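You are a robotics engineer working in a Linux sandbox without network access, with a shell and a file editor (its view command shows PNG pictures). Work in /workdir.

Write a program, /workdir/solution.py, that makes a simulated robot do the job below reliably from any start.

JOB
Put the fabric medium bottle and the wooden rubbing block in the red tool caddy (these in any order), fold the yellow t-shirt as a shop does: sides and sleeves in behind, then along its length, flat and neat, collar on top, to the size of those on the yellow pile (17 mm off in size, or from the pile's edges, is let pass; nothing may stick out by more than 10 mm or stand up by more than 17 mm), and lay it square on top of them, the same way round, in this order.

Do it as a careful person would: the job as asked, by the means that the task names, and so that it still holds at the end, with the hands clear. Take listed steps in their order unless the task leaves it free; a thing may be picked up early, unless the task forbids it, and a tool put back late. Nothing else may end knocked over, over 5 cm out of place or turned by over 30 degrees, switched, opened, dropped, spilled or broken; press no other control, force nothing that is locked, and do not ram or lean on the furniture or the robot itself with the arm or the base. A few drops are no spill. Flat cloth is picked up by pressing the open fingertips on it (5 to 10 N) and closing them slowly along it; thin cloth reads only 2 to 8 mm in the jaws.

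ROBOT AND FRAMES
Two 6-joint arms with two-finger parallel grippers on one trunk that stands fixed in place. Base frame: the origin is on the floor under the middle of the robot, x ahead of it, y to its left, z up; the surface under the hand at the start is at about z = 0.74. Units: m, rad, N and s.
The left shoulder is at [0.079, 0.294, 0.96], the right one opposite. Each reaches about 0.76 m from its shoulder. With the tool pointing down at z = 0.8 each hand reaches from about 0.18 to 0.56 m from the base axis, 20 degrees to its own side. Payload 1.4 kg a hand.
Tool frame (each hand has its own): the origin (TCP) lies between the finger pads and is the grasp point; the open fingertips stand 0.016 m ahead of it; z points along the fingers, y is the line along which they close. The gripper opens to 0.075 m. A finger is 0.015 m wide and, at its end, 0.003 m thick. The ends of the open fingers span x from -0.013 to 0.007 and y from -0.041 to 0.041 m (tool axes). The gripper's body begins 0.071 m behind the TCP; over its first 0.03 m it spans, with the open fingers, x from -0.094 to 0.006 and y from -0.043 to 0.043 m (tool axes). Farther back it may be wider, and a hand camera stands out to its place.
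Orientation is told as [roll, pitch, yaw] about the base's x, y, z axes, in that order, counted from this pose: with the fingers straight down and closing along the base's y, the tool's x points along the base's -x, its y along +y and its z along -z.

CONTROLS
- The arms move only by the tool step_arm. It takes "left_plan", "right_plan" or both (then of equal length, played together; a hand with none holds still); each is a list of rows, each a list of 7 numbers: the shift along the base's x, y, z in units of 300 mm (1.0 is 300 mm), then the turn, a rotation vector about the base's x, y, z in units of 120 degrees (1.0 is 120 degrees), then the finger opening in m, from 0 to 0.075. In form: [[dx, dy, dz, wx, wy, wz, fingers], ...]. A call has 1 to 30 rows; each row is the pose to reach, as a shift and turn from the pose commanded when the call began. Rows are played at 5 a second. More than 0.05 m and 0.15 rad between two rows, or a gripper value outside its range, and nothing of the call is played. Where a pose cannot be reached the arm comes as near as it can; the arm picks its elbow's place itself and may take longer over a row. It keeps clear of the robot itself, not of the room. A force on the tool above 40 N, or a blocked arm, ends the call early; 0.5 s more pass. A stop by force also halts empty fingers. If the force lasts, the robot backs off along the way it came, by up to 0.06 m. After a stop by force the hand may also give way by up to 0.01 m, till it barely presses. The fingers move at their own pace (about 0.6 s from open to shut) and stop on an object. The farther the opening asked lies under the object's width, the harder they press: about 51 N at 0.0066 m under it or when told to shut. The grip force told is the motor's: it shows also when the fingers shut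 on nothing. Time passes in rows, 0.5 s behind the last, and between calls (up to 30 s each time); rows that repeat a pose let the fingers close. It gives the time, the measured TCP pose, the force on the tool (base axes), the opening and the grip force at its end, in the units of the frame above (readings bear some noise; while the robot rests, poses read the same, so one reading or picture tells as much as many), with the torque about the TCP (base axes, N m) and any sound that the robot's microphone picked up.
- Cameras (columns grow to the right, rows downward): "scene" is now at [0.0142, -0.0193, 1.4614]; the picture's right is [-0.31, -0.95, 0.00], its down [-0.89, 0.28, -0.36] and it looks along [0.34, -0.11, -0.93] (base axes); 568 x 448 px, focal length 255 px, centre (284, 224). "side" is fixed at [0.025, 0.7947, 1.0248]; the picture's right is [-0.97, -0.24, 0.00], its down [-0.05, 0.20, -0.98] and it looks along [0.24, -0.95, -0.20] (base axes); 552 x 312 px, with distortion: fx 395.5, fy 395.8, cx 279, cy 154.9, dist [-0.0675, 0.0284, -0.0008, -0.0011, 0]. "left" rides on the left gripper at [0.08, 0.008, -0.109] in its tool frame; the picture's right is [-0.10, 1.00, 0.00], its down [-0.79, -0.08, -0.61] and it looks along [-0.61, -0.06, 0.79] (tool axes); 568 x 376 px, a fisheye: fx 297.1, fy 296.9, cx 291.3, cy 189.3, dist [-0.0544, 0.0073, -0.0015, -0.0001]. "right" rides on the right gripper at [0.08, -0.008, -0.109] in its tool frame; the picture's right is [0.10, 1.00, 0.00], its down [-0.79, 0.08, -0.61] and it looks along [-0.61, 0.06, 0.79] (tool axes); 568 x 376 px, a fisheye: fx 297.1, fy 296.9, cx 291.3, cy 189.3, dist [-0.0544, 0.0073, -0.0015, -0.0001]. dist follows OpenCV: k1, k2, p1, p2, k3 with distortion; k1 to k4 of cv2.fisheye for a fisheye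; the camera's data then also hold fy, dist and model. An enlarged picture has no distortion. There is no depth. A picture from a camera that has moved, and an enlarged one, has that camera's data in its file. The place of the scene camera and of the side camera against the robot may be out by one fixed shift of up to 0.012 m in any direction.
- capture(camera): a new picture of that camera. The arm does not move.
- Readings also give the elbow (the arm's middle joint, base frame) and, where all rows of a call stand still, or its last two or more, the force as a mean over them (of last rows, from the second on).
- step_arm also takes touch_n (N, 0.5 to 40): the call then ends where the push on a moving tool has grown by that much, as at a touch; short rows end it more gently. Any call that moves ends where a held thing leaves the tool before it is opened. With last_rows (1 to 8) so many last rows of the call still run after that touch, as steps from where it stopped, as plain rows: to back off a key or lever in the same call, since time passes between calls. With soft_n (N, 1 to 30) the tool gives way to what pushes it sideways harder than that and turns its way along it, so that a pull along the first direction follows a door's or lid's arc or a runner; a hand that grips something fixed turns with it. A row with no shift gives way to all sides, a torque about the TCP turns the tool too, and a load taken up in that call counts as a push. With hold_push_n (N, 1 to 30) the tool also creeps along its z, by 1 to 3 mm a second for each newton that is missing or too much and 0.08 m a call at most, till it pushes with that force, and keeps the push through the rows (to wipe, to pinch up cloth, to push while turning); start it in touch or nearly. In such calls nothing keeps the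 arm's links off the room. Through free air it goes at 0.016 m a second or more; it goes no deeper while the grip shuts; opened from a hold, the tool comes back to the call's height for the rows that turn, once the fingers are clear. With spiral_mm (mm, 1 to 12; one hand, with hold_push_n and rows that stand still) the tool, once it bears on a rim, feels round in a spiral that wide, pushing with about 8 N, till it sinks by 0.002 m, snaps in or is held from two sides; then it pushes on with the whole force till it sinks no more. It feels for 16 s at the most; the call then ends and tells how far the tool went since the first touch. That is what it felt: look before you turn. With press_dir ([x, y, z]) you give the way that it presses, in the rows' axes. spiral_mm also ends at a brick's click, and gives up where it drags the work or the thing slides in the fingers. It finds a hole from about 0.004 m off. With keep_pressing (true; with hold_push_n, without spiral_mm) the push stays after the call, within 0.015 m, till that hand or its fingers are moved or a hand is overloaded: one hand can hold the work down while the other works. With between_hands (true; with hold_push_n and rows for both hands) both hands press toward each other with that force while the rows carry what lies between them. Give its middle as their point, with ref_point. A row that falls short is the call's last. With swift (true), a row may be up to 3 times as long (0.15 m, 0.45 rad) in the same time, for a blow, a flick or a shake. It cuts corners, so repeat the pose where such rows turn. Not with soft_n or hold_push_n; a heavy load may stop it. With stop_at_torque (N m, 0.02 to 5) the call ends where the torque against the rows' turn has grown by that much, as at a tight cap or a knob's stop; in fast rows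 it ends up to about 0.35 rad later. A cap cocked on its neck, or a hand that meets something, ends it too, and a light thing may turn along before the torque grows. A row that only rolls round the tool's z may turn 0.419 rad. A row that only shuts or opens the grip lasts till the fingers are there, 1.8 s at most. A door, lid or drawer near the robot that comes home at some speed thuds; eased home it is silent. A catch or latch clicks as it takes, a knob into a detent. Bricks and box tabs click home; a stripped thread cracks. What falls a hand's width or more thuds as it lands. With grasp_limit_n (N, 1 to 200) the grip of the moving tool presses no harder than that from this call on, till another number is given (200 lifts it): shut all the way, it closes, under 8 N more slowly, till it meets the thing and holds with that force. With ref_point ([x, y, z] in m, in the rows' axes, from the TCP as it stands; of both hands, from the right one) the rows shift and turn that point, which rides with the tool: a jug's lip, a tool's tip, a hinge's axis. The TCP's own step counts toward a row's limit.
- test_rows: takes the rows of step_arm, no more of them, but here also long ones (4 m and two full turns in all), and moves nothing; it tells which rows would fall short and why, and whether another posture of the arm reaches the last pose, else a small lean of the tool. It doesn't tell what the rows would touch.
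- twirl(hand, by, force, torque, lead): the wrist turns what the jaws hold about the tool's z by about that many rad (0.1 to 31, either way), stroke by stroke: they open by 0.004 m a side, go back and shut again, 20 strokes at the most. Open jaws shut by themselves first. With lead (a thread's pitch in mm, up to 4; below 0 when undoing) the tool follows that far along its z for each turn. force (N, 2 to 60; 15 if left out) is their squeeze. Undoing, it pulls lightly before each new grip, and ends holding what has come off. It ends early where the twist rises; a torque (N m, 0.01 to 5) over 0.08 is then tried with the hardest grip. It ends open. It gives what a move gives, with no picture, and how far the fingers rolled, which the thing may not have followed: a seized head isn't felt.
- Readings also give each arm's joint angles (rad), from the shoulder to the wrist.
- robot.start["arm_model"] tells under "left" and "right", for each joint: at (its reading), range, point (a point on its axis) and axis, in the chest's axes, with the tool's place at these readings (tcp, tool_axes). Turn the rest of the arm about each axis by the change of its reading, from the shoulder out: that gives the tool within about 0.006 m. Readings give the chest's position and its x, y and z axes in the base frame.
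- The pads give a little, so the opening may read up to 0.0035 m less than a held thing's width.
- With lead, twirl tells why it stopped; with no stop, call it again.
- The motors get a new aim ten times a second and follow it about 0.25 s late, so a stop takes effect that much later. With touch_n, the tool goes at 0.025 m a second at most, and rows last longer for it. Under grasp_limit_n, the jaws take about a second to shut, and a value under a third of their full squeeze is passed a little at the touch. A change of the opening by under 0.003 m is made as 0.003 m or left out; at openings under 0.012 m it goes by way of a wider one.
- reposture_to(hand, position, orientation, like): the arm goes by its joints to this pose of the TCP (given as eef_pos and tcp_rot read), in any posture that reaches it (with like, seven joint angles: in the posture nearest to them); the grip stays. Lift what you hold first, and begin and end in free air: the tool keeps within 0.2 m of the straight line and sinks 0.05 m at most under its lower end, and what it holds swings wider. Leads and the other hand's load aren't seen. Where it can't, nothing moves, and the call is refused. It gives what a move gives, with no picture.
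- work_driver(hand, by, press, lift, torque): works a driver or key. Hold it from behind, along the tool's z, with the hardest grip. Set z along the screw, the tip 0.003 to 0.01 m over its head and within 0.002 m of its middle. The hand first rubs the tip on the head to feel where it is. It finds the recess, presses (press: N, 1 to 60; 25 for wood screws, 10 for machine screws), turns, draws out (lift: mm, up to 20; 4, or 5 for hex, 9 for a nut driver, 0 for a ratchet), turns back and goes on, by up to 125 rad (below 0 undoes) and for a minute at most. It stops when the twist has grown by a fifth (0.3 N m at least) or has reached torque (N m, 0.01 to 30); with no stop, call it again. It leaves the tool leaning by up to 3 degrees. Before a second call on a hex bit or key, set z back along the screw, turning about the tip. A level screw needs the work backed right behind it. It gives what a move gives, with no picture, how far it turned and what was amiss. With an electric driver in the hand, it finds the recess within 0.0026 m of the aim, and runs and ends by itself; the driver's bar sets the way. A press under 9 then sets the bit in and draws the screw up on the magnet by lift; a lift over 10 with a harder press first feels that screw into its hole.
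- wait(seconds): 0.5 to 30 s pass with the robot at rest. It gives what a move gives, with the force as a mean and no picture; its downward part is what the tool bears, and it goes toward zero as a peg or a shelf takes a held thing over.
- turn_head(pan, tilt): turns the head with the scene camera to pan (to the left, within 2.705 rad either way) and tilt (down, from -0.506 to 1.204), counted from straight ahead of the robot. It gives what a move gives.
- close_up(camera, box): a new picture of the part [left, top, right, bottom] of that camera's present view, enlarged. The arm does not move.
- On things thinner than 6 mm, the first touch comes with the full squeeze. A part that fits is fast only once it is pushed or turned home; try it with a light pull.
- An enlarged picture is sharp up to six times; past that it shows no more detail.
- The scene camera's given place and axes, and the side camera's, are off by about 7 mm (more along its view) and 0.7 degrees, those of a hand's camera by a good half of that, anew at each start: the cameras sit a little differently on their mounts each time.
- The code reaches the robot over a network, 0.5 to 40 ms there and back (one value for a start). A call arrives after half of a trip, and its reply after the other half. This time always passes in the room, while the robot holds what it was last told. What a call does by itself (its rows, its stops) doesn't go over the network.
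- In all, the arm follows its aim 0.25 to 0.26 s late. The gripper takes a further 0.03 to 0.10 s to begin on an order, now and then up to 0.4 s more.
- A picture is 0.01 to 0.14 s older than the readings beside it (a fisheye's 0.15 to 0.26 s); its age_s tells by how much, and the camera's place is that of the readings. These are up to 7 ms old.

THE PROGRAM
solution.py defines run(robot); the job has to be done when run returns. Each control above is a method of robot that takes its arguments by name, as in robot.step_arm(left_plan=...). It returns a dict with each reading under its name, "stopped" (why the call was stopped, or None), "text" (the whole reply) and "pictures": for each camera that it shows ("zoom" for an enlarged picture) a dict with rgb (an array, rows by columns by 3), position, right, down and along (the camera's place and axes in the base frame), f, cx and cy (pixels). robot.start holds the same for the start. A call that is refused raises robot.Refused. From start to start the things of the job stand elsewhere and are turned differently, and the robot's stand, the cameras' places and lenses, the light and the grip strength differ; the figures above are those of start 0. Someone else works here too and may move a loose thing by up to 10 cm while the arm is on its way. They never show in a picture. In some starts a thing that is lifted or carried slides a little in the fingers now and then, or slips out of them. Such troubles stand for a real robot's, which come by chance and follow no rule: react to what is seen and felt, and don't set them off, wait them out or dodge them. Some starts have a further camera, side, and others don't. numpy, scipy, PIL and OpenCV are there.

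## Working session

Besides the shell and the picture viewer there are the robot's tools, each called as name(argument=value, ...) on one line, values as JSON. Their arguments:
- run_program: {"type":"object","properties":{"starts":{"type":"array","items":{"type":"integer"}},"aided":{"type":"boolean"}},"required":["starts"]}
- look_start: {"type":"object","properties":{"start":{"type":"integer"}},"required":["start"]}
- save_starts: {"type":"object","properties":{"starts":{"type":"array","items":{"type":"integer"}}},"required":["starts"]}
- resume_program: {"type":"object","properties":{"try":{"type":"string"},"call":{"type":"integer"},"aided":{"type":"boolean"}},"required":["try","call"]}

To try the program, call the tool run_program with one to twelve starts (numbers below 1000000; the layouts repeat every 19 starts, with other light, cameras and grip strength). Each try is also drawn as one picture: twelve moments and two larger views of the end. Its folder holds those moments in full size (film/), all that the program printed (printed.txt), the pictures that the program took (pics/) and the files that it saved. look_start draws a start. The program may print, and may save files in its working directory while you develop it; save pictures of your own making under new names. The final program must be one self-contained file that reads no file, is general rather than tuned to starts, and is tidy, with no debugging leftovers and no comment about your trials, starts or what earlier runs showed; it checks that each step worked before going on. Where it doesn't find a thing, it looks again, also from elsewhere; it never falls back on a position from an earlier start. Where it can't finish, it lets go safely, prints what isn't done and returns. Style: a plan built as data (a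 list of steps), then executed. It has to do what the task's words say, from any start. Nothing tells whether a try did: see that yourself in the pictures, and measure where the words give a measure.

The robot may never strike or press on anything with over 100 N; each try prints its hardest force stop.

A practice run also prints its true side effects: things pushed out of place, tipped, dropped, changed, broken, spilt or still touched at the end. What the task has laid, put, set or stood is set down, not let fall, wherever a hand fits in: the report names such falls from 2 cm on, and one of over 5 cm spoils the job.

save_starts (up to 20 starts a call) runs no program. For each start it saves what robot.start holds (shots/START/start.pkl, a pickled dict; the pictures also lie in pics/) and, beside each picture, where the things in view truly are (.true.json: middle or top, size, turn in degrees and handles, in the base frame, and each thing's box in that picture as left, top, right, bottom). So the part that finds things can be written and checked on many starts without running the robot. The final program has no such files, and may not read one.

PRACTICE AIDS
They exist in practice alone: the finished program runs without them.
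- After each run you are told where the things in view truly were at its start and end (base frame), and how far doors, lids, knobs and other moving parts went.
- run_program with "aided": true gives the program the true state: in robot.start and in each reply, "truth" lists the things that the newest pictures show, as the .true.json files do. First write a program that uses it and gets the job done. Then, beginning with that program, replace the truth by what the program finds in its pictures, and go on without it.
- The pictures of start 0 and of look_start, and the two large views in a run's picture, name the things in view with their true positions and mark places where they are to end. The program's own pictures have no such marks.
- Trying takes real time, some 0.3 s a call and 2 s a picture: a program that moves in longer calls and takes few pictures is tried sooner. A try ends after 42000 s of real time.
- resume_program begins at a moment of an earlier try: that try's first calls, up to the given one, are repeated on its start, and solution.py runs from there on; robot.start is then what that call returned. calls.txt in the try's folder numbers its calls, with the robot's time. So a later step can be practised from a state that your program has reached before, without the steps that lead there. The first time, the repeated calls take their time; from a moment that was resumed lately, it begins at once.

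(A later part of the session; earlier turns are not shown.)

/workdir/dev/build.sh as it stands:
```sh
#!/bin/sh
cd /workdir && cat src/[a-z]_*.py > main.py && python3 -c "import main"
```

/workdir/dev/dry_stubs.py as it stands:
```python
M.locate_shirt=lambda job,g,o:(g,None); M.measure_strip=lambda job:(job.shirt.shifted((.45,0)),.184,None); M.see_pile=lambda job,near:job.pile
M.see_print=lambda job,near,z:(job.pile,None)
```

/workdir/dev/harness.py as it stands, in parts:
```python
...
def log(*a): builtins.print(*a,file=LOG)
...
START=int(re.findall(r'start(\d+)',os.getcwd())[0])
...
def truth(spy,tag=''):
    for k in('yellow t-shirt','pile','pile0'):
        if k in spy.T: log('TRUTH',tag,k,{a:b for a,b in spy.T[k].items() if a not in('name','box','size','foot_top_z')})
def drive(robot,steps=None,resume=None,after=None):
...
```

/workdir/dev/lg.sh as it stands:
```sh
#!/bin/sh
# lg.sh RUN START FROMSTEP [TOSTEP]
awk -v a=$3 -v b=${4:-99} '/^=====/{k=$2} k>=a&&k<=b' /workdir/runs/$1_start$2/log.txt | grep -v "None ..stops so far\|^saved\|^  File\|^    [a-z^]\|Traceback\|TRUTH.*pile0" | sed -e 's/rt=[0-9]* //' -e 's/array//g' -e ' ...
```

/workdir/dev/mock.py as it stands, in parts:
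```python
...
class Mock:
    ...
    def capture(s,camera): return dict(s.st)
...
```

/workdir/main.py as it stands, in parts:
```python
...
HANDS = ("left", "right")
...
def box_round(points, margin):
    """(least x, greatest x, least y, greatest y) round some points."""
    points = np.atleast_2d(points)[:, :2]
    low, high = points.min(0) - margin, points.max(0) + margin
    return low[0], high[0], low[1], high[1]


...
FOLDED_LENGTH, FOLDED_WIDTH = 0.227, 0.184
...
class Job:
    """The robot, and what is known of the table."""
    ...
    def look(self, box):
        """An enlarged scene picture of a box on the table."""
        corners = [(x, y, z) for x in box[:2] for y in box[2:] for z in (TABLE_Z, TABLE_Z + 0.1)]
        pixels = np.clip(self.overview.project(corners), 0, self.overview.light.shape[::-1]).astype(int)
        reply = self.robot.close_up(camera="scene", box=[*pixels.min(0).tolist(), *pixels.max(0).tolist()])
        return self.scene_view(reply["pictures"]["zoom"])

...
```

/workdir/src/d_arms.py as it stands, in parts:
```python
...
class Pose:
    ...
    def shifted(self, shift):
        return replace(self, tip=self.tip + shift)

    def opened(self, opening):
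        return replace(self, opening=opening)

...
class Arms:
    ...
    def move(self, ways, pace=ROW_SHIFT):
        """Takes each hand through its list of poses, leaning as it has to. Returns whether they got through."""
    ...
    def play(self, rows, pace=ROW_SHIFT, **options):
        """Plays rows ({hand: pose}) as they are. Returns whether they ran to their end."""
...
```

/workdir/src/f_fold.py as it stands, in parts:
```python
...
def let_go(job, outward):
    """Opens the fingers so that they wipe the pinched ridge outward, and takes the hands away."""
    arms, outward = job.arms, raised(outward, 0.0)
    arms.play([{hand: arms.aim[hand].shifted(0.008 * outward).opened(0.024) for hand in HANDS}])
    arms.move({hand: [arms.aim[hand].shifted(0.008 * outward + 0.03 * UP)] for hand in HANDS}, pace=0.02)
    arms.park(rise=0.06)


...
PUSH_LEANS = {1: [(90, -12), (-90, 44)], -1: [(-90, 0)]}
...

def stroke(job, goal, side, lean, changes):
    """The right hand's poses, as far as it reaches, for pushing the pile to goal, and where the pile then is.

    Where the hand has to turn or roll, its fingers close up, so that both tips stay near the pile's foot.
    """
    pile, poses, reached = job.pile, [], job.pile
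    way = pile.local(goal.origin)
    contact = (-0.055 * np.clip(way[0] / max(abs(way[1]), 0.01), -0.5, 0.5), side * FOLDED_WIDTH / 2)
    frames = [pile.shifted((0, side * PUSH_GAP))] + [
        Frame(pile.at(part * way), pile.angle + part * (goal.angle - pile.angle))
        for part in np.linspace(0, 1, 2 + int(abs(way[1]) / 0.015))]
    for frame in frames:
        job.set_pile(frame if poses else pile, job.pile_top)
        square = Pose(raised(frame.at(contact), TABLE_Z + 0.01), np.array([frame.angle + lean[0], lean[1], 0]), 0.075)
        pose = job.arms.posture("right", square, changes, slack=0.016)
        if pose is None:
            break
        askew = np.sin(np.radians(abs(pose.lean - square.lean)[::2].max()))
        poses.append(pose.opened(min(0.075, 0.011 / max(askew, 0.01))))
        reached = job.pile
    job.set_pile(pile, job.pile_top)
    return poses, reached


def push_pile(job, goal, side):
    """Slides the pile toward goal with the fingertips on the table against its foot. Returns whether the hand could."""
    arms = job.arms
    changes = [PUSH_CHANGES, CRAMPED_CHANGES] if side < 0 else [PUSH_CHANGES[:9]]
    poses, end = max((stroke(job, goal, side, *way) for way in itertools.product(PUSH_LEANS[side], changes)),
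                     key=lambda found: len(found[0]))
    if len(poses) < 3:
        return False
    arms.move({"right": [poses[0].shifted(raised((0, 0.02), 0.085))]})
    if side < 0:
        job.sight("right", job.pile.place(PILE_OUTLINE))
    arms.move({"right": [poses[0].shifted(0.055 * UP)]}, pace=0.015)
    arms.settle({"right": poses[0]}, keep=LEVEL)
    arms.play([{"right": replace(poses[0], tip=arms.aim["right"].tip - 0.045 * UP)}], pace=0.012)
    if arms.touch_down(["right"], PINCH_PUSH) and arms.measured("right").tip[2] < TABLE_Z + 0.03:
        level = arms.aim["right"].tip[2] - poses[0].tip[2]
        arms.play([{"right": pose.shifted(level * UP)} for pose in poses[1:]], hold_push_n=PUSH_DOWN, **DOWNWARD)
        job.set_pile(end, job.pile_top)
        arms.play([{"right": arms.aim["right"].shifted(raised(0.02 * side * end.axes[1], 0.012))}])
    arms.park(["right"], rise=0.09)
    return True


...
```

View /workdir/start0/pics/000_scene.png

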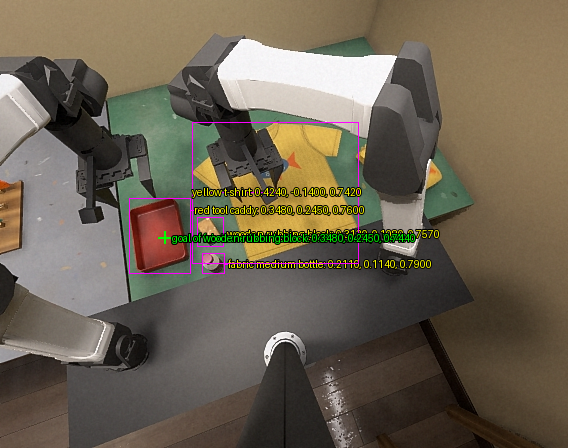

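```bash
cd /workdir; python3 - <<'E'
import re
p='src/f_fold.py'; s=open(p).read()
s=s.replace('''def stroke(job, goal, side, lean, changes):''','''def stroke(job, goal, side, lean, changes, nearer):''')
s=s.replace('''    contact = (-0.055 * np.clip(way[0] / max(abs(way[1]), 0.01), -0.5, 0.5), side * FOLDED_WIDTH / 2)
''','''    contact = (-nearer or -0.055 * np.clip(way[0] / max(abs(way[1]), 0.01), -0.5, 0.5), side * FOLDED_WIDTH / 2)
''')
s=s.replace('''    poses, end = max((stroke(job, goal, side, *way) for way in itertools.product(PUSH_LEANS[side], changes)),
                     key=lambda found: len(found[0]))
    if len(poses) < 3:
        return False
''','''    for nearer in (0.0, 0.015, 0.03, 0.045):
        poses, end = max((stroke(job, goal, side, *way, nearer) for way in itertools.product(PUSH_LEANS[side], changes)),
                         key=lambda found: len(found[0]))
        if len(poses) > 2:
            break
    else:
        return False
''')
s=s.replace('''    arms.play([{hand: arms.aim[hand].shifted(0.008 * outward).opened(0.024) for hand in HANDS}])
''','''    arms.move({hand: [arms.aim[hand].shifted(0.008 * outward).opened(0.024)] for hand in HANDS})
''')
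open(p,'w').write(s)
E
sh dev/build.sh; python3 dev/dry.py -v 14 2>&1 | awk '/draw the pile/,/fold the shirt along/' | head -80
```

```text
draw the pile within reach of both hands
    r [ 0.425 -0.476  1.206] [-29.  70.   3.] 0.036 0.384 0.194 [0.114]
    r [ 0.43  -0.532  1.132] [-43.  61.   6.] 0.036 0.403 0.194 [0.121]
    r [ 0.434 -0.588  1.058] [-58.  51.   9.] 0.036 0.43 0.194 [0.115]
    r [ 0.439 -0.644  0.983] [-72.  41.  12.] 0.036 0.447 0.161 [0.094]
    r [ 0.444 -0.701  0.909] [-86.  32.  15.] 0.036 0.461 0.099 [0.061]
    r [ 0.449 -0.757  0.835] [-100.   24.   18.] 0.036 0.474 0.032 [0.026]
    r [ 0.449 -0.777  0.805] [-100.   24.   21.] 0.036 0.477 0.014 [0.027]
    r [ 0.449 -0.777  0.771] [-100.   22.   19.] 0.036 0.48 0.01 [0.019]
    r [ 0.449 -0.777  0.76 ] [-100.   22.   18.] 0.036 0.481 0.008 [0.017]
    r [ 0.449 -0.777  0.748] [-100.   22.   18.] 0.036 0.481 0.008 [0.017]
    r [ 0.449 -0.777  0.748] [-100.   22.   18.] 0.036 0.481 0.008 [0.017]
    r [ 0.448 -0.742  0.748] [-100.   16.   15.] 0.043 0.48 0.03 [0.018]
    r [ 0.435 -0.696  0.748] [-98.   8.   9.] 0.070 0.479 0.048 [0.017]
    r [ 0.423 -0.65   0.748] [-97.   2.   3.] 0.075 0.477 0.072 [0.021]
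    r [ 0.41  -0.604  0.748] [-96.  -0.  -0.] 0.075 0.472 0.079 [0.046]
    r [ 0.397 -0.557  0.748] [-94.  -0.  -0.] 0.075 0.465 0.079 [0.086]
    r [ 0.385 -0.511  0.748] [-93.  -0.  -0.] 0.075 0.459 0.079 [0.125]
    r [ 0.372 -0.465  0.748] [-92.  -0.  -0.] 0.075 0.452 0.079 [0.161]
    r [ 0.359 -0.419  0.748] [-90.  -0.  -0.] 0.075 0.446 0.079 [0.194]
    r [ 0.355 -0.403  0.748] [-90.  -0.  -0.] 0.075 0.444 0.079 [0.205]
    r [ 0.355 -0.423  0.754] [-90.  -0.  -0.] 0.075 0.446 0.085 [0.195]
    r [ 0.358 -0.423  0.866] [-86.   4.  -0.] 0.045 0.438 0.116 [0.163]
    r [ 0.368 -0.423  0.931] [-75.  16.  -0.] 0.045 0.427 0.17 [0.144]
    r [ 0.378 -0.422  0.997] [-64.  28.  -0.] 0.045 0.415 0.194 [0.129]
    r [ 0.388 -0.422  1.062] [-52.  40.  -0.] 0.045 0.405 0.194 [0.119]
    r [ 0.397 -0.421  1.127] [-41.  52.  -0.] 0.045 0.399 0.194 [0.114]
    r [ 0.407 -0.421  1.193] [-30.  64.  -0.] 0.045 0.392 0.194 [0.109]
    r [ 0.417 -0.42   1.258] [-19.  76.  -0.] 0.045 0.38 0.194 [0.1]
    r [ 0.42 -0.42  1.28] [-15.  80.  -0.] 0.045 0.376 0.194 [0.096]
  fetch_pile      t=20 cpu=0.4 {'slackL': 0.171, 'slackR': 0.017, 'gap': 0.376, 'room': 0.008, 'turn': 0} [ 0.37  -0.311] 0
fold the shirt along its length and lay it on the pile
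```

```bash
cd /workdir; python3 - <<'E'
p='src/f_fold.py'; s=open(p).read()
s=s.replace('''        if len(poses) > 2:
            break
    else:
        return False
''','''        if len(poses) > 2:
            break
        goal = job.pile.shifted((0, -side * 0.06))
    else:
        return False
''')
open(p,'w').write(s)
E
sh dev/build.sh; python3 dev/dry.py -q 2>&1 | head -80
```

```text
== 0 (0.193, -0.14, 0.338, -0.506, 10)
== 1 (0.243, -0.19, 0.424, -0.567, -5)
== 2 (0.293, -0.29, 0.425, -0.682, 3)
== 3 (0.193, -0.19, 0.321, -0.572, 14)
== 4 (0.343, -0.14, 0.444, -0.469, -2)
== 5 (0.193, -0.19, 0.379, -0.571, -4)
== 6 (0.243, -0.14, 0.395, -0.537, -5)
== 7 (0.293, -0.19, 0.44, -0.583, -4)
== 8 (0.293, -0.24, 0.416, -0.618, 8)
== 9 (0.343, -0.19, 0.498, -0.587, 1)
== 10 (0.243, -0.19, 0.368, -0.542, -5)
== 11 (0.243, -0.24, 0.406, -0.611, 10)
== 12 (0.193, -0.24, 0.345, -0.611, 5)
== 13 (0.343, -0.14, 0.501, -0.533, 5)
== 14 (0.293, -0.29, 0.483, -0.669, -10)
  fetch_pile      t=36 cpu=0.9 {'slackL': 0.171, 'slackR': 0.007, 'gap': 0.376, 'room': 0.008, 'turn': 0} [ 0.37  -0.311] 0
== 15 (0.243, -0.24, 0.394, -0.614, -16)
== 16 (0.293, -0.14, 0.391, -0.537, -1)
== 17 (0.193, -0.24, 0.324, -0.644, 5)
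== 18 (0.193, -0.09, 0.404, -0.485, -1)
== 98 (0.343, -0.24, 0.51, -0.64, 8)
  fetch_pile      t=34 cpu=0.7 {'slackL': 0.17, 'slackR': 0.0, 'gap': 0.376, 'room': 0.0, 'turn': 0} [ 0.383 -0.32 ] 8
== 99 (0.293, -0.29, 0.49, -0.69, -12)
  fetch_pile      t=35 cpu=0.6 {'slackL': 0.171, 'slackR': 0.005, 'gap': 0.376, 'room': 0.001, 'turn': 0} [ 0.37  -0.311] 0
```

```bash
cd /workdir; for d in shots/*; do if ls $d/pics 2>/dev/null | grep -q side; then echo -n "$(basename $d):S "; else echo -n "$(basename $d):- "; fi; done; echo; for d in runs/01[5678]_*; do if ls $d/pics | grep -q side; then echo -n "$(basename $d):S "; fi; done
cat > solution.py <<'E'
import sys; sys.path.insert(0,'/workdir/dev')
from harness import *
M.PINCH_ASIDE={4:.04,10:.05,0:.055}.get(START,.045)
def hook(job,tag):
    spy=job.robot; log('HOOK',tag)
    if 'side' in spy.start['pictures']: spy.capture(camera='side')
    job.look((0.15,0.65,-0.5,0.1)); truth(spy,tag)
M.Job.hook=hook
def after(k,job,spy):
    if k in(5,7,8):
        job.look((0.17,0.75,-0.8,0.1) if k==8 else (0.17,0.75,-0.5,0.1)); truth(spy,'after%d'%k)
        if k==7:
            job.look(M.box_round(job.pile.origin,.17))
            if 'side' in spy.start['pictures']: spy.capture(camera='side')
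def run(robot): drive(robot,steps=[0,3,4,5,6,7,8],after=after)
E
```

```text
0:S 1:S 10:S 11:S 12:S 13:S 14:S 15:S 16:S 17:S 18:S 2:S 3:S 4:S 5:S 6:S 7:S 8:S 9:S 
015_start10:S 015_start105:S 015_start29:S 015_start48:S 015_start67:S 015_start86:S 016_start10:S 016_start17:S 016_start18:S 016_start2:S 016_start4:S 016_start9:S 017_start10:S 017_start17:S 017_start18:S 017_start2:S 017_start4:S 017_start9:S 018_start1:S 018_start11:S 018_start12:S 018_start13:S 018_start14:S 018_start15:S 018_start16:S 018_start17:S 018_start33:S 018_start36:S 018_start4:S 018_start8:S 
```

run_program(starts=[4,10,0,14,17,9], aided=true)

```text
start 4: the program ran to its end; ended at 78 s after 74 calls; force stops 0; side effects: none; picture: runs/019_start4/film.png
truly, at the start (base frame, m): fabric medium bottle middle [0.442, 0.109, 0.79], turned -67.0 degrees; tool caddy top [0.498, 0.245, 0.744], turned -90.0 degrees; wooden rubbing block middle [0.563, 0.14, 0.757], turned -83.0 degrees; yellow t-shirt middle [0.574, -0.14, 0.742], its own corners (two of the hem, then the upper outer ends) [[0.343, 0.027, 0.742], [0.343, -0.306, 0.742], [0.689, -0.392, 0.743], [0.689, 0.113, 0.743]], the middle of its top edge [0.777, -0.14, 0.742], 100% lying open; red tool caddy middle [0.498, 0.245, 0.76], turned -90.0 degrees
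truly, at the end (base frame, m): fabric medium bottle middle [0.442, 0.109, 0.79], turned -67.0 degrees; tool caddy top [0.498, 0.245, 0.744], turned -90.0 degrees; wooden rubbing block middle [0.563, 0.14, 0.757], turned -83.0 degrees; yellow t-shirt middle [0.454, -0.085, 0.737], its own corners (two of the hem, then the upper outer ends) [[0.285, 0.064, 0.675], [0.281, -0.216, 0.656], [0.546, -0.335, 0.742], [0.577, 0.117, 0.765]], the middle of its top edge [0.652, -0.092, 0.742], 84% lying open; red tool caddy middle [0.498, 0.245, 0.76], turned -90.0 degrees
FAILED at 5 KeyError('caddy')

start 10: the program ran to its end; ended at 52 s after 56 calls; force stops 0; side effects: none; picture: runs/019_start10/film.png
truly, at the start (base frame, m): fabric medium bottle middle [0.328, 0.014, 0.79], turned -85.0 degrees; tool caddy top [0.398, 0.195, 0.744], turned -90.0 degrees; wooden rubbing block middle [0.43, 0.013, 0.757], turned -71.0 degrees; yellow t-shirt middle [0.474, -0.19, 0.742], its own corners (two of the hem, then the upper outer ends) [[0.243, -0.023, 0.742], [0.243, -0.356, 0.742], [0.589, -0.442, 0.743], [0.589, 0.062, 0.743]], the middle of its top edge [0.677, -0.19, 0.742], 100% lying open; red tool caddy middle [0.398, 0.195, 0.76], turned -90.0 degrees; folded yellow t-shirt middle [0.368, -0.542, 0.771], turned -95.0 degrees; folded yellow t-shirt middle [0.378, -0.544, 0.75], turned -98.0 degrees
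truly, at the end (base frame, m): fabric medium bottle middle [0.328, 0.014, 0.79], turned -85.0 degrees; tool caddy top [0.398, 0.195, 0.744], turned -90.0 degrees; wooden rubbing block middle [0.43, 0.013, 0.757], turned -71.0 degrees; yellow t-shirt middle [0.459, -0.168, 0.743], its own corners (two of the hem, then the upper outer ends) [[0.228, -0.024, 0.746], [0.229, -0.328, 0.742], [0.575, -0.41, 0.741], [0.574, 0.064, 0.742]], the middle of its top edge [0.661, -0.161, 0.742], 98% lying open; red tool caddy middle [0.398, 0.195, 0.76], turned -90.0 degrees
FAILED at 5 KeyError('caddy')

start 0: the program ran to its end; ended at 59 s after 54 calls; force stops 0; side effects: none; picture: runs/019_start0/film.png
truly, at the start (base frame, m): fabric medium bottle middle [0.211, 0.114, 0.79], turned -95.0 degrees; tool caddy top [0.348, 0.245, 0.744], turned -90.0 degrees; wooden rubbing block middle [0.313, 0.108, 0.757], turned -74.0 degrees; yellow t-shirt middle [0.424, -0.14, 0.742], its own corners (two of the hem, then the upper outer ends) [[0.193, 0.027, 0.742], [0.193, -0.306, 0.742], [0.539, -0.392, 0.743], [0.539, 0.112, 0.743]], the middle of its top edge [0.627, -0.14, 0.742], 100% lying open; red tool caddy middle [0.348, 0.245, 0.76], turned -90.0 degrees
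truly, at the end (base frame, m): fabric medium bottle middle [0.211, 0.114, 0.79], turned -95.0 degrees; tool caddy top [0.348, 0.245, 0.744], turned -90.0 degrees; wooden rubbing block middle [0.313, 0.108, 0.757], turned -74.0 degrees; yellow t-shirt middle [0.415, -0.128, 0.743], its own corners (two of the hem, then the upper outer ends) [[0.185, 0.013, 0.742], [0.182, -0.281, 0.742], [0.528, -0.372, 0.742], [0.528, 0.107, 0.741]], the middle of its top edge [0.617, -0.128, 0.742], 97% lying open; red tool caddy middle [0.348, 0.245, 0.76], turned -90.0 degrees
FAILED at 5 KeyError('caddy')

start 14: the program ran to its end; ended at 58 s after 63 calls; force stops 0; side effects: none; picture: runs/019_start14/film.png
truly, at the start (base frame, m): fabric medium bottle middle [0.364, -0.038, 0.79], turned -62.0 degrees; tool caddy top [0.448, 0.095, 0.744], turned -90.0 degrees; wooden rubbing block middle [0.527, -0.011, 0.757], turned -94.0 degrees; yellow t-shirt middle [0.524, -0.29, 0.742], its own corners (two of the hem, then the upper outer ends) [[0.293, -0.123, 0.742], [0.293, -0.456, 0.742], [0.639, -0.542, 0.743], [0.639, -0.038, 0.743]], the middle of its top edge [0.727, -0.29, 0.742], 100% lying open; title plaque middle [0.568, 0.575, 0.767], turned -90.0 degrees; flank fin middle [0.628, 0.524, 0.771], turned -90.0 degrees; red tool caddy middle [0.448, 0.095, 0.76], turned -90.0 degrees; little crown middle [0.628, 0.625, 0.771], turned -90.0 degrees
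truly, at the end (base frame, m): fabric medium bottle middle [0.364, -0.038, 0.79], turned -62.0 degrees; tool caddy top [0.448, 0.095, 0.744], turned -90.0 degrees; wooden rubbing block middle [0.527, -0.011, 0.757], turned -94.0 degrees; yellow t-shirt middle [0.524, -0.29, 0.742], its own corners (two of the hem, then the upper outer ends) [[0.293, -0.123, 0.742], [0.293, -0.456, 0.742], [0.639, -0.542, 0.743], [0.639, -0.038, 0.743]], the middle of its top edge [0.727, -0.29, 0.742], 100% lying open
FAILED at 3 Trouble('the fingers get no hold on the shirt')

start 17: the program ran to its end; ended at 52 s after 53 calls; force stops 0; side effects: none; picture: runs/019_start17/film.png
truly, at the start (base frame, m): fabric medium bottle middle [0.247, -0.006, 0.79], turned -114.0 degrees; tool caddy top [0.348, 0.145, 0.744], turned -90.0 degrees; wooden rubbing block middle [0.443, 0.043, 0.757], turned -90.0 degrees; yellow t-shirt middle [0.424, -0.24, 0.742], its own corners (two of the hem, then the upper outer ends) [[0.193, -0.073, 0.742], [0.193, -0.406, 0.742], [0.539, -0.492, 0.743], [0.539, 0.012, 0.743]], the middle of its top edge [0.627, -0.24, 0.742], 100% lying open; red tool caddy middle [0.348, 0.145, 0.76], turned -90.0 degrees
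truly, at the end (base frame, m): fabric medium bottle middle [0.247, -0.006, 0.79], turned -114.0 degrees; tool caddy top [0.348, 0.145, 0.744], turned -90.0 degrees; wooden rubbing block middle [0.443, 0.043, 0.757], turned -90.0 degrees; yellow t-shirt middle [0.429, -0.228, 0.743], its own corners (two of the hem, then the upper outer ends) [[0.195, -0.083, 0.742], [0.203, -0.395, 0.742], [0.55, -0.468, 0.741], [0.537, 0.009, 0.741]], the middle of its top edge [0.631, -0.219, 0.742], 99% lying open; title plaque middle [0.468, 0.625, 0.767], turned -90.0 degrees; flank fin middle [0.528, 0.574, 0.771], turned -90.0 degrees
FAILED at 5 KeyError('caddy')

start 9: the program ran to its end; ended at 68 s after 62 calls; force stops 0; side effects: none; picture: runs/019_start9/film.png
truly, at the start (base frame, m): fabric medium bottle middle [0.438, 0.046, 0.79], turned -65.0 degrees; tool caddy top [0.498, 0.195, 0.744], turned -90.0 degrees; wooden rubbing block middle [0.526, 0.044, 0.757], turned -95.0 degrees; yellow t-shirt middle [0.574, -0.19, 0.742], its own corners (two of the hem, then the upper outer ends) [[0.343, -0.023, 0.742], [0.343, -0.356, 0.742], [0.689, -0.442, 0.743], [0.689, 0.063, 0.743]], the middle of its top edge [0.777, -0.19, 0.742], 100% lying open; red tool caddy middle [0.498, 0.195, 0.76], turned -90.0 degrees
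truly, at the end (base frame, m): fabric medium bottle middle [0.438, 0.046, 0.79], turned -65.0 degrees; tool caddy top [0.498, 0.195, 0.744], turned -90.0 degrees; wooden rubbing block middle [0.526, 0.044, 0.757], turned -95.0 degrees; yellow t-shirt middle [0.454, -0.142, 0.738], its own corners (two of the hem, then the upper outer ends) [[0.286, 0.011, 0.674], [0.281, -0.274, 0.658], [0.55, -0.388, 0.742], [0.578, 0.04, 0.769]], the middle of its top edge [0.651, -0.143, 0.742], 81% lying open
FAILED at 5 KeyError('caddy')
```

```bash
cd /workdir; W=170 dev/lg.sh 019 14 3; for s in 4 9; do W=170 dev/lg.sh 019 $s 3 4 | head -70; done
```

```text
===== 3 take the shirt by the hem
#18 look<locate_shirt close_up
 > register (([ 0.0001, 0.0001, 0. , -0. , -0. , -0.0002]), 1420)
#20 t=21.3 move<home_in n=16 L p=[ 0.3226 -0.1854 0.8152] e=[2 1 5] lean=[-7 21 -6] F=[-3.0, 5.6, 0.9] w=0.045 g=0.1
#21 sight<home_in capture
 > register (([ 0.0085, 0.0008, 0.0024, -0.041 , -0.0258, -0.0463]), 968)
#23 t=22.9 move<home_in n=2 L p=[ 0.3197 -0.1835 0.8094] e=[1 4 5] lean=[-7 20 -5] F=[-0.4, 0.8, 2.8] w=0.045 g=0.0
#24 sight<home_in capture
 > register (([-0.002 , -0.0002, -0.0007, -0.0316, -0.0218, -0.0387]), 846)
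#26 t=24.3 move<home_in n=2 L p=[ 0.3238 -0.1891 0.8092] e=[4 1 4] lean=[-7 21 -6] F=[-5.2, 12.2, -0.3] w=0.045 g=0.1
#27 sight<home_in capture
 > register (([ 0.0023, 0.0002, 0.0017, -0.0485, -0.0242, -0.0401]), 914)
#28 t=25.9 pinch<take_hem n=3 L p=[ 0.3167 -0.1881 0.7712] e=[0 0 0] lean=[-3 20 -4] F=[-2.4, 10.7, 2.9] w=0.045 g=0.1
 ! None 
#29 t=26.6 touch_down<pinch n=3 L p=[ 0.3166 -0.1879 0.7709] e=[0 0 6] lean=[-3 19 -4] F=[-4.5, 12.4, 3.1] w=0.045 g=0.0
 ! None 
#30 t=27.4 touch_down<pinch n=3 L p=[ 0.3166 -0.1878 0.7709] e=[0 0 6] lean=[-3 19 -4] F=[-4.2, 11.5, 3.8] w=0.045 g=0.0
 ! None 
#31 t=28.1 touch_down<pinch n=3 L p=[ 0.3166 -0.1877 0.7709] e=[0 0 6] lean=[-3 19 -4] F=[-4.2, 11.5, 3.8] w=0.045 g=0.0
 ! None 
#32 t=28.9 touch_down<pinch n=3 L p=[ 0.3166 -0.1877 0.7709] e=[0 0 6] lean=[-3 19 -4] F=[-3.7, 10.0, 4.5] w=0.045 g=0.0
 ! None 
#33 t=29.6 touch_down<pinch n=3 L p=[ 0.3166 -0.1876 0.7708] e=[0 0 6] lean=[-3 19 -4] F=[-3.1, 10.3, 4.3] w=0.045 g=0.0
 ! None 
#34 t=30.3 touch_down<pinch n=3 L p=[ 0.3166 -0.1876 0.7708] e=[0 0 6] lean=[-3 19 -4] F=[-3.2, 9.1, 4.1] w=0.045 g=0.1
 ! None 
#35 t=31.3 grip<pinch n=1 L p=[ 0.3164 -0.1875 0.7709] e=[0 0 6] lean=[-3 19 -4] F=[-4.4, 12.0, 2.1] w=0.0 g=43.8
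#36 t=32.5 pinch<take_hem n=1 L p=[ 0.3173 -0.1877 0.7738] e=[ 1 0 -1] lean=[-2 20 -4] F=[1.8, -2.8, -2.0] w=0.0453 g=0.1
#38 t=33.7 move<home_in n=3 L p=[ 0.3233 -0.184 0.8144] e=[3 2 4] lean=[ 0 21 -5] F=[-1.0, 0.8, 2.2] w=0.0505 g=0.0
#39 sight<home_in capture
 > register (([ 0.0011, 0. , 0.0006, -0.0402, -0.023 , -0.0428]), 866)
#40 t=35.2 pinch<take_hem n=3 L p=[ 0.3152 -0.1912 0.7667] e=[-3 -2 11] lean=[-4 18 -4] F=[0.5, 7.4, 12.8] w=0.0505 g=0.0
#41 t=36.4 touch_down<pinch n=3 L p=[ 0.3152 -0.1925 0.7477] e=[-3 -4 6] lean=[-5 18 -4] F=[-1.1, 8.9, 7.1] w=0.0505 g=0.1
#42 t=37.5 grip<pinch n=1 L p=[ 0.3155 -0.1933 0.7482] e=[-2 -4 6] lean=[-5 18 -4] F=[2.4, 3.0, 7.6] w=0.0 g=42.0
#43 t=38.8 pinch<take_hem n=1 L p=[ 0.3188 -0.1921 0.7524] e=[ 1 -3 0] lean=[-5 20 -4] F=[-2.1, 7.8, 1.3] w=0.0496 g=0.0
#45 t=40.0 move<home_in n=3 L p=[ 0.3259 -0.186 0.8116] e=[5 0 2] lean=[-6 21 -6] F=[-5.6, 11.7, -0.9] w=0.0546 g=0.1
#46 sight<home_in capture
 > register (([ 0.0018, 0.0005, 0.0178, -0.0561, -0.0326, -0.0378]), 1002)
#47 t=41.8 pinch<take_hem n=4 L p=[ 0.3154 -0.1874 0.7649] e=[ 0 -1 6] lean=[-10 18 -3] F=[1.2, 6.7, 7.7] w=0.0546 g=0.0
#48 t=42.9 touch_down<pinch n=3 L p=[ 0.315 -0.1887 0.7475] e=[ 0 -2 6] lean=[-11 18 -4] F=[2.6, 0.5, 8.4] w=0.0546 g=0.0
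#49 t=44.1 grip<pinch n=1 L p=[ 0.3143 -0.1892 0.7466] e=[-1 -2 6] lean=[-11 18 -4] F=[2.6, 2.2, 7.2] w=0.0 g=41.8
#50 t=45.3 pinch<take_hem n=1 L p=[ 0.316 -0.1889 0.7503] e=[ 1 -2 0] lean=[-11 18 -3] F=[-3.0, 6.3, -0.3] w=0.0546 g=0.0
#52 t=46.5 move<home_in n=3 L p=[ 0.321 -0.187 0.815] e=[ 0 -1 5] lean=[-12 21 -6] F=[-0.2, -1.9, 1.9] w=0.0595 g=0.0
#53 sight<home_in capture
 > register (([ 0.0007, -0.0004, 0.0151, -0.0562, -0.0248, -0.0416]), 1024)
#54 t=48.6 pinch<take_hem n=4 L p=[ 0.3151 -0.1857 0.7609] e=[-5 0 6] lean=[-7 17 -3] F=[-4.0, 11.0, 7.2] w=0.0595 g=0.0
#55 t=49.7 touch_down<pinch n=3 L p=[ 0.315 -0.1858 0.7477] e=[-5 0 6] lean=[-7 17 -3] F=[-2.0, 8.9, 6.7] w=0.0595 g=0.1
#56 t=50.9 grip<pinch n=1 L p=[ 0.3148 -0.1858 0.7477] e=[-6 0 6] lean=[-7 17 -3] F=[-0.2, 4.0, 6.9] w=0.0 g=44.0
#57 t=51.7 pinch<take_hem n=1 L p=[ 0.3164 -0.1855 0.75 ] e=[-4 0 -2] lean=[-6 17 -3] F=[0.5, 2.9, -0.9] w=0.0598 g=0.0
 ~~~~~~^^^^^^^^^^^
 ~~~~~^^^^^^^^^^^^^^^^^^^^^^^^^^^^^^^^^^^^^^^^^^^^^^^^^^^^^^^^^^^^^^^
main.Trouble: the fingers get no hold on the shirt

#58 t=52.6 grip n=1 L p=[ 0.3201 -0.1873 0.7525] e=[ 0 -2 1] lean=[-6 18 -3] F=[-4.6, 10.1, 0.0] w=0.0298 g=0.1
#58 t=52.6 grip n=1 R p=[ 0.4194 -0.4197 1.2778] e=[-1 0 -2] lean=[-15 79 0] F=[-2.4, 1.5, -4.7] w=0.0301 g=0.1
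#60 t=56.9 move<park n=18 L p=[0.3785 0.4218 1.1167] e=[-1 2 -3] lean=[18 60 -1] F=[-1.4, -1.4, -2.9] w=0.0446 g=0.2
#60 t=56.9 move<park n=18 R p=[ 0.4193 -0.419 1.276 ] e=[-1 1 -4] lean=[-15 79 0] F=[1.2, -2.4, 4.4] w=0.045 g=0.0
#61 t=57.6 park reposture_to {'hand': 'left', 'position': [0.3532202148805932, 0.41736344927079183, 1.1377099617070705], 'orientation': [-2.7755575615628914e-17, -1.04719
#62 t=58.4 park reposture_to {'hand': 'right', 'position': [0.4039908445059024, -0.41802091501299776, 1.2805958955271108], 'orientation': [1.942890293094024e-16, -1.39626
#63 look close_up
TRUTH yellow t-shirt {'centre': [0.524, -0.29, 0.742], 'corners': [[0.293, -0.123, 0.742], [0.293, -0.456, 0.742], [0.639, -0.542, 0.743], [0.639, -0.038, 0.743]], 'top_z
TRUTH pile {'centre': [0.483, -0.669, 0.771], 'yaw': -100.0, 'tilt': 0}
===== 3 take the shirt by the hem
#18 look<locate_shirt close_up
 > register (([ 0.0001, -0.0003, -0. , 0. , 0. , 0.0003]), 1468)
#20 t=19.7 move<home_in n=14 L p=[ 0.3645 -0.0529 0.8135] e=[3 1 4] lean=[0 1 0] F=[-1.9, 0.6, 1.2] w=0.045 g=0.1
#21 sight<home_in capture
 > register (([ 0.0147, 0.0039, 0.0048, 0.0435, -0.0029, 0.0348]), 902)
#23 t=21.1 move<home_in n=2 L p=[ 0.357 -0.0482 0.8065] e=[-1 7 0] lean=[0 0 1] F=[5.4, -6.9, -1.0] w=0.045 g=0.0
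#24 sight<home_in capture
 > register (([-0.0059, 0.0009, 0.0016, 0.0598, 0.033 , 0.0452]), 784)
#26 t=22.3 move<home_in n=2 L p=[ 0.3645 -0.059 0.8124] e=[2 3 2] lean=[0 0 0] F=[-0.9, 0.7, 1.4] w=0.045 g=0.1
#27 sight<home_in capture
 > register (([ 0.0028, -0.0041, -0.0019, 0.037 , 0.0168, 0.0558]), 872)
#28 t=23.8 pinch<take_hem n=3 L p=[ 0.3569 -0.0538 0.7611] e=[-2 3 4] lean=[0 0 1] F=[-1.5, 1.3, 2.1] w=0.045 g=0.0
#29 t=24.9 touch_down<pinch n=3 L p=[ 0.3597 -0.0563 0.7539] e=[1 1 6] lean=[0 0 0] F=[-1.1, 0.2, 2.7] w=0.045 g=0.1
#30 t=26.0 touch_down<pinch n=3 L p=[ 0.3588 -0.0566 0.75 ] e=[0 0 6] lean=[0 0 0] F=[-4.7, 7.3, 6.6] w=0.0448 g=0.1
#31 t=27.1 touch_down<pinch n=3 L p=[ 0.3587 -0.0566 0.743 ] e=[0 0 6] lean=[0 0 0] F=[-0.1, 0.2, 8.3] w=0.0448 g=0.0
#32 t=32.6 grip<pinch n=1 L p=[ 0.3586 -0.0621 0.7421] e=[ 0 -5 6] lean=[ 0 0 -1] F=[-2.0, 2.5, 7.3] w=0.0019 g=12.9
#33 t=33.3 pinch<take_hem n=1 L p=[ 0.3555 -0.0541 0.7446] e=[-3 3 -1] lean=[ 0 -1 0] F=[3.8, -3.7, -0.5] w=0.0452 g=0.2
#35 t=34.4 move<home_in n=3 L p=[ 0.3598 -0.055 0.8117] e=[-1 -1 2] lean=[0 0 0] F=[1.5, -2.3, 1.6] w=0.0502 g=0.0
#36 sight<home_in capture
 > register (([ 0.0047, 0.0008, -0.0005, 0.0241, 0.037 , 0.0618]), 716)
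#37 t=36.0 pinch<take_hem n=3 L p=[ 0.3609 -0.0527 0.7625] e=[-2 1 4] lean=[0 0 0] F=[-0.4, 0.8, 3.0] w=0.0502 g=0.1
#38 t=37.2 touch_down<pinch n=3 L p=[ 0.3628 -0.054 0.756 ] e=[0 0 6] lean=[0 0 0] F=[-0.9, -0.4, 2.6] w=0.0502 g=0.0
#39 t=38.3 touch_down<pinch n=3 L p=[ 0.3625 -0.0544 0.749 ] e=[ 0 -1 6] lean=[0 0 0] F=[-0.7, -0.2, 1.6] w=0.0502 g=0.1
#40 t=39.4 touch_down<pinch n=3 L p=[ 0.3624 -0.0542 0.7435] e=[ 0 -1 6] lean=[0 0 0] F=[-2.5, 2.9, 4.6] w=0.0502 g=0.1
#41 t=40.5 touch_down<pinch n=3 L p=[ 0.3621 -0.0545 0.743 ] e=[-1 -1 6] lean=[0 0 0] F=[0.4, -0.5, 6.6] w=0.0502 g=0.0
#42 t=46.0 grip<pinch n=1 L p=[ 0.3623 -0.0601 0.7419] e=[ 0 -6 6] lean=[ 0 -1 -2] F=[-4.6, 3.2, 7.8] w=0.0021 g=7.5
#43 t=47.2 pinch<take_hem n=1 L p=[ 0.3594 -0.0521 0.745 ] e=[-3 1 -1] lean=[ 0 -1 0] F=[-2.2, 3.5, -0.5] w=0.05 g=0.1
#45 t=48.4 move<home_in n=3 L p=[ 0.3619 -0.0544 0.8097] e=[1 0 0] lean=[0 0 0] F=[0.3, -1.1, 1.4] w=0.0549 g=0.1
#46 sight<home_in capture
 > register (([ 0.0038, 0.0016, 0.0063, -0.002 , 0.1042, 0.0627]), 606)
#47 t=49.8 pinch<take_hem n=3 L p=[ 0.359 -0.0523 0.7624] e=[-2 2 2] lean=[ 0 -1 0] F=[0.4, 0.8, 2.2] w=0.0549 g=0.0
#48 t=50.9 touch_down<pinch n=3 L p=[ 0.3604 -0.0546 0.7556] e=[0 0 6] lean=[0 0 0] F=[-0.2, 1.6, 2.4] w=0.0549 g=0.0
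#49 t=52.0 touch_down<pinch n=3 L p=[ 0.3613 -0.0546 0.7494] e=[1 0 6] lean=[0 0 0] F=[0.3, 0.7, 2.5] w=0.0549 g=0.0
#50 t=53.1 touch_down<pinch n=3 L p=[ 0.3603 -0.0548 0.747 ] e=[ 0 -1 6] lean=[0 0 0] F=[-4.7, 6.6, 8.9] w=0.0549 g=0.0
#51 t=54.2 touch_down<pinch n=3 L p=[ 0.3602 -0.0549 0.743 ] e=[ 0 -1 6] lean=[0 0 0] F=[-3.1, 4.5, 8.6] w=0.0549 g=0.0
#52 t=55.6 grip<pinch n=1 L p=[ 0.3633 -0.0634 0.7424] e=[ 3 -9 6] lean=[ 1 0 -2] F=[-5.1, 5.3, 7.0] w=0.0017 g=53.0
#54 t=58.7 move<carry_cloth n=10 L p=[ 0.2352 -0.0084 0.7482] e=[ 5 -3 -2] lean=[ -5 -28 -10] F=[-4.0, 4.2, 2.2] w=0.0017 g=53.0
offsets {'left': ([ 0.0318, 0.0089, -0.0002]), 'right': ([-0.0117, -0.0057, 0.0087])}
TRUTH (last seen) yellow t-shirt {'centre': [0.444, -0.094, 0.74], 'corners': [[0.229, 0.053, 0.709], [0.293, -0.237, 0.733], [0.593, -0.269, 0.741], [0.584, 0.12, 0.751]
TRUTH (last seen) pile {'centre': [0.444, -0.469, 0.771], 'yaw': -92.0, 'tilt': 0}
===== 4 take the shirt by the shoulder
#55 look<locate_shirt close_up
 > register (([-0.0026, -0.0205, 0. , 0. , 0. , 0.0758]), 534)
#57 t=63.0 move<home_in n=17 R p=[ 0.5998 -0.0144 0.8105] e=[-5 2 1] lean=[-4 38 10] F=[-9.9, -6.0, 0.9] w=0.045 g=0.0
#58 sight<home_in capture
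 > register (([-0.0037, 0.0125, 0.0052, 0.0547, -0.0327, -0.0178]), 628)
#60 t=64.4 move<home_in n=2 R p=[ 0.6117 -0.0131 0.813 ] e=[1 5 4] lean=[-4 39 8] F=[-11.8, -6.7, -0.2] w=0.045 g=0.1
#61 sight<home_in capture
 > register (([ 0.0032, 0.0064, 0.0009, 0.0675, -0.0212, -0.0213]), 572)
#63 t=66.0 move<home_in n=2 R p=[ 0.6039 -0.0191 0.8086] e=[0 2 2] lean=[-4 39 4] F=[-11.4, -6.0, 1.8] w=0.045 g=0.0
#64 sight<home_in capture
 > register (([-0.0013, -0.0014, -0.0032, 0.0504, -0.0214, -0.0214]), 500)
#65 t=67.5 pinch<take_shoulder n=3 R p=[ 0.6019 -0.0201 0.7585] e=[-4 -2 1] lean=[-4 37 2] F=[-10.6, -5.9, 2.2] w=0.045 g=0.1
#66 t=68.6 touch_down<pinch n=3 R p=[ 0.6047 -0.0186 0.7538] e=[-1 0 6] lean=[-4 37 3] F=[-6.9, -3.0, 5.1] w=0.045 g=0.3
#67 t=69.8 touch_down<pinch n=3 R p=[ 0.6065 -0.0177 0.7502] e=[1 0 6] lean=[-4 38 3] F=[-0.4, -0.3, 6.4] w=0.045 g=0.2
#68 t=71.3 grip<pinch n=1 R p=[ 0.6088 -0.0182 0.748 ] e=[3 0 6] lean=[-4 38 3] F=[-6.7, -3.4, 8.2] w=0.0025 g=53.4
offsets {'left': ([ 0.0318, 0.0089, -0.0002]), 'right': ([-0.0135, 0.0118, 0.0083])}
TRUTH (last seen) yellow t-shirt {'centre': [0.448, -0.084, 0.74], 'corners': [[0.227, 0.054, 0.712], [0.297, -0.23, 0.741], [0.59, -0.27, 0.741], [0.581, 0.12, 0.753]], 
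TRUTH (last seen) pile {'centre': [0.444, -0.469, 0.771], 'yaw': -92.0, 'tilt': 0}
===== 3 take the shirt by the hem
#18 look<locate_shirt close_up
 > register (([-0., 0., -0., 0., 0., -0.]), 1474)
#20 t=20.3 move<home_in n=14 L p=[ 0.3604 -0.0912 0.8166] e=[4 4 7] lean=[-1 3 -6] F=[-0.9, 2.1, 1.5] w=0.045 g=0.0
#21 sight<home_in capture
 > register (([ 0.0178, 0.0117, 0.0037, 0.0242, -0.0196, -0.0581]), 900)
#23 t=21.6 move<home_in n=2 L p=[ 0.3553 -0.0923 0.8075] e=[3 6 4] lean=[-1 0 -5] F=[-2.9, 2.4, -0.1] w=0.045 g=0.2
#24 sight<home_in capture
 > register (([-0.0003, -0.0002, 0.0016, 0.0056, -0.0175, -0.0533]), 816)
#25 t=23.1 pinch<take_hem n=3 L p=[ 0.3535 -0.1016 0.7589] e=[ 0 -1 3] lean=[ 0 0 -3] F=[-5.6, 7.2, 1.1] w=0.045 g=0.0
#26 t=24.3 touch_down<pinch n=3 L p=[ 0.3528 -0.1007 0.7525] e=[-1 0 6] lean=[ 0 -1 -3] F=[0.0, 1.5, 2.6] w=0.045 g=0.0
#27 t=25.4 touch_down<pinch n=3 L p=[ 0.3532 -0.1009 0.7457] e=[-1 0 6] lean=[ 0 0 -3] F=[-0.2, 1.3, 2.3] w=0.045 g=0.1
#28 t=26.6 touch_down<pinch n=3 L p=[ 0.3529 -0.101 0.7387] e=[-1 0 6] lean=[ 0 0 -3] F=[0.2, 0.1, 3.6] w=0.045 g=0.1
#29 t=27.7 touch_down<pinch n=3 L p=[ 0.3527 -0.1007 0.7368] e=[-1 0 6] lean=[ 0 0 -3] F=[1.6, -1.3, 10.5] w=0.045 g=0.1
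#30 t=28.9 touch_down<pinch n=3 L p=[ 0.3528 -0.1007 0.7442] e=[-1 0 6] lean=[ 0 0 -3] F=[5.3, -5.7, 8.7] w=0.045 g=0.1
#31 t=31.2 grip<pinch n=1 L p=[ 0.349 -0.0985 0.7416] e=[-5 2 6] lean=[ 0 -1 -3] F=[5.0, -6.1, 8.2] w=0.0 g=44.7
#32 t=31.9 pinch<take_hem n=1 L p=[ 0.3525 -0.1052 0.7444] e=[-1 -4 -1] lean=[ 0 0 -4] F=[6.6, -8.0, -0.5] w=0.0448 g=0.1
#34 t=33.3 move<home_in n=4 L p=[ 0.3576 -0.09 0.8109] e=[1 5 1] lean=[-1 1 -6] F=[-0.8, 0.4, 1.9] w=0.0496 g=0.1
#35 sight<home_in capture
 > register (([-0.0041, -0.0016, -0.0049, 0.0281, -0.0195, -0.0268]), 736)
#36 t=35.0 pinch<take_hem n=3 L p=[ 0.3546 -0.0973 0.7609] e=[-1 2 2] lean=[ 0 0 -3] F=[-4.3, 6.4, 1.4] w=0.0496 g=0.1
#37 t=36.1 touch_down<pinch n=3 L p=[ 0.3551 -0.0973 0.7539] e=[0 2 6] lean=[ 0 0 -3] F=[-4.2, 5.5, 1.8] w=0.0496 g=0.1
#38 t=37.3 touch_down<pinch n=3 L p=[ 0.355 -0.0975 0.7468] e=[0 2 6] lean=[ 0 0 -3] F=[-4.2, 5.3, 1.5] w=0.0496 g=0.1
#39 t=38.4 touch_down<pinch n=3 L p=[ 0.3547 -0.0974 0.7407] e=[-1 2 6] lean=[ 0 0 -3] F=[-0.1, 2.3, 3.7] w=0.0496 g=0.0
#40 t=39.5 touch_down<pinch n=3 L p=[ 0.3544 -0.0972 0.7443] e=[-1 2 6] lean=[ 0 0 -3] F=[6.4, -6.0, 9.5] w=0.0496 g=0.1
#41 t=45.1 grip<pinch n=1 L p=[ 0.3541 -0.0949 0.7432] e=[-1 5 6] lean=[ 0 -1 -3] F=[-1.0, 2.8, 8.6] w=0.0024 g=10.7
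#43 t=47.5 move<carry_cloth n=8 L p=[ 0.2267 -0.0318 0.746 ] e=[ 1 6 -5] lean=[ -5 -24 -26] F=[3.3, -5.4, -3.1] w=0.002 g=7.9
offsets {'left': ([ 0.0163, 0.0135, -0.0024]), 'right': ([-0.0028, -0.0036, 0.0042])}
TRUTH (last seen) yellow t-shirt {'centre': [0.446, -0.146, 0.741], 'corners': [[0.227, 0.0, 0.708], [0.295, -0.29, 0.739], [0.544, -0.396, 0.743], [0.591, 0.031, 0.744]]
TRUTH (last seen) pile {'centre': [0.498, -0.587, 0.771], 'yaw': -89.0, 'tilt': 0}
===== 4 take the shirt by the shoulder
#44 look<locate_shirt close_up
 > register (([-0.0026, -0.0164, 0. , 0. , -0. , 0.0523]), 440)
#46 t=51.7 move<home_in n=15 R p=[ 0.602 -0.0466 0.8134] e=[0 4 3] lean=[-4 33 3] F=[-9.6, -4.3, 0.4] w=0.045 g=0.1
#47 sight<home_in capture
 > register (([ 0.0058, 0.0061, -0.0009, -0.0059, -0.0263, 0.0211]), 420)
#49 t=53.0 move<home_in n=2 R p=[ 0.6005 -0.0548 0.8065] e=[-2 1 0] lean=[-4 30 2] F=[6.1, 2.7, 0.7] w=0.045 g=0.1
#50 sight<home_in capture
 > register (([ 0.004 , 0.0012, -0.0016, -0.0117, -0.0248, 0.0185]), 424)
#51 t=54.7 pinch<take_shoulder n=3 R p=[ 0.6091 -0.0498 0.7646] e=[5 2 4] lean=[-3 28 3] F=[-12.8, -5.8, 0.6] w=0.045 g=0.2
#52 t=55.8 touch_down<pinch n=3 R p=[ 0.6048 -0.0513 0.7561] e=[1 1 6] lean=[-3 27 2] F=[-0.8, -0.1, 1.6] w=0.045 g=0.0
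#53 t=57.0 touch_down<pinch n=3 R p=[ 0.6047 -0.0517 0.7461] e=[1 0 6] lean=[-3 27 2] F=[-11.7, -5.3, 2.6] w=0.045 g=0.0
#54 t=58.1 touch_down<pinch n=3 R p=[ 0.6076 -0.0505 0.7441] e=[4 1 6] lean=[-3 27 3] F=[2.1, 1.9, 8.4] w=0.045 g=0.1
#55 t=59.2 touch_down<pinch n=3 R p=[ 0.6081 -0.0505 0.7487] e=[4 1 6] lean=[-3 28 3] F=[-4.0, -1.9, 8.7] w=0.045 g=0.3
#56 t=61.0 grip<pinch n=1 R p=[ 0.6102 -0.0508 0.7476] e=[6 1 6] lean=[-3 28 3] F=[-10.2, -6.0, 8.6] w=0.0036 g=58.0
offsets {'left': ([ 0.0163, 0.0135, -0.0024]), 'right': ([0.007 , 0.0038, 0.0061])}
TRUTH (last seen) yellow t-shirt {'centre': [0.451, -0.142, 0.741], 'corners': [[0.227, 0.001, 0.714], [0.293, -0.286, 0.734], [0.55, -0.388, 0.742], [0.585, 0.035, 0.767
TRUTH (last seen) pile {'centre': [0.498, -0.587, 0.771], 'yaw': -89.0, 'tilt': 0}
```

```bash
cd /workdir; grep -n "^    !" runs/019_start14/log.txt | cut -c1-420 | head -20; grep offsets runs/019_start14/log.txt; ls runs/019_start14/pics runs/019_start14/film; cat runs/019_start14/calls.txt | sed -n 27,58p | cut -c1-200
```

```text
42:    ! None ["left hand out of reach, approached as far as the arm can: row 3 (row 3: the arm would meet the robot's body; short by 0.01 m and 0.017 rad)"]
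44:    ! None ["left hand out of reach, approached as far as the arm can: row 1 (row 1: the arm would meet the robot's body; short by 0.0 m and 0.0 rad)"]
46:    ! None ["left hand out of reach, approached as far as the arm can: row 1 (row 1: the arm would meet the robot's body; short by 0.0 m and 0.0 rad)"]
48:    ! None ["left hand out of reach, approached as far as the arm can: row 1 (row 1: the arm would meet the robot's body; short by 0.0 m and 0.0 rad)"]
50:    ! None ["left hand out of reach, approached as far as the arm can: row 1 (row 1: the arm would meet the robot's body; short by 0.0 m and 0.0 rad)"]
52:    ! None ["left hand out of reach, approached as far as the arm can: row 1 (row 1: the arm would meet the robot's body; short by 0.0 m and 0.0 rad)"]
54:    ! None ["left hand out of reach, approached as far as the arm can: row 1 (row 1: the arm would meet the robot's body; short by 0.0 m and 0.0 rad)"]
offsets {'left': array([-0.0003, -0.0022,  0.0006]), 'right': array([ 0.0003,  0.0022, -0.0008])}
runs/019_start14/film:
00_0s.png
01_6s.png
02_6s.png
03_16s.png
04_16s.png
05_22s.png
06_27s.png
07_33s.png
08_38s.png
09_49s.png
10_57s.png
11_58s.png

runs/019_start14/pics:
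000_left.json
000_left.png
000_right.json
000_right.png
000_scene.json
000_scene.png
000_side.json
000_side.png
007_scene.json
007_scene.png
008_zoom.json
008_zoom.png
011_left.json
011_left.png
012_right.json
012_right.png
019_scene.json
019_scene.png
020_zoom.json
020_zoom.png
021_zoom.json
021_zoom.png
024_left.json
024_left.png
028_left.json
028_left.png
031_left.json
031_left.png
045_left.json
045_left.png
053_left.json
053_left.png
061_left.json
061_left.png
073_zoom.json
073_zoom.png
27 24.3 s capture
28 25.9 s step_arm
29 26.6 s step_arm
30 27.4 s step_arm
31 28.1 s step_arm
32 28.9 s step_arm
33 29.6 s step_arm
34 30.3 s step_arm
35 31.3 s step_arm
36 32.5 s step_arm
37 32.6 s test_rows
38 33.7 s step_arm
39 33.8 s capture
40 35.2 s step_arm
41 36.4 s step_arm
42 37.5 s step_arm
43 38.8 s step_arm
44 38.9 s test_rows
45 40.0 s step_arm
46 40.0 s capture
47 41.8 s step_arm
48 42.9 s step_arm
49 44.1 s step_arm
50 45.3 s step_arm
51 45.4 s test_rows
52 46.5 s step_arm
53 46.5 s capture
54 48.6 s step_arm
55 49.7 s step_arm
56 50.9 s step_arm
57 51.7 s step_arm
58 52.6 s step_arm
```

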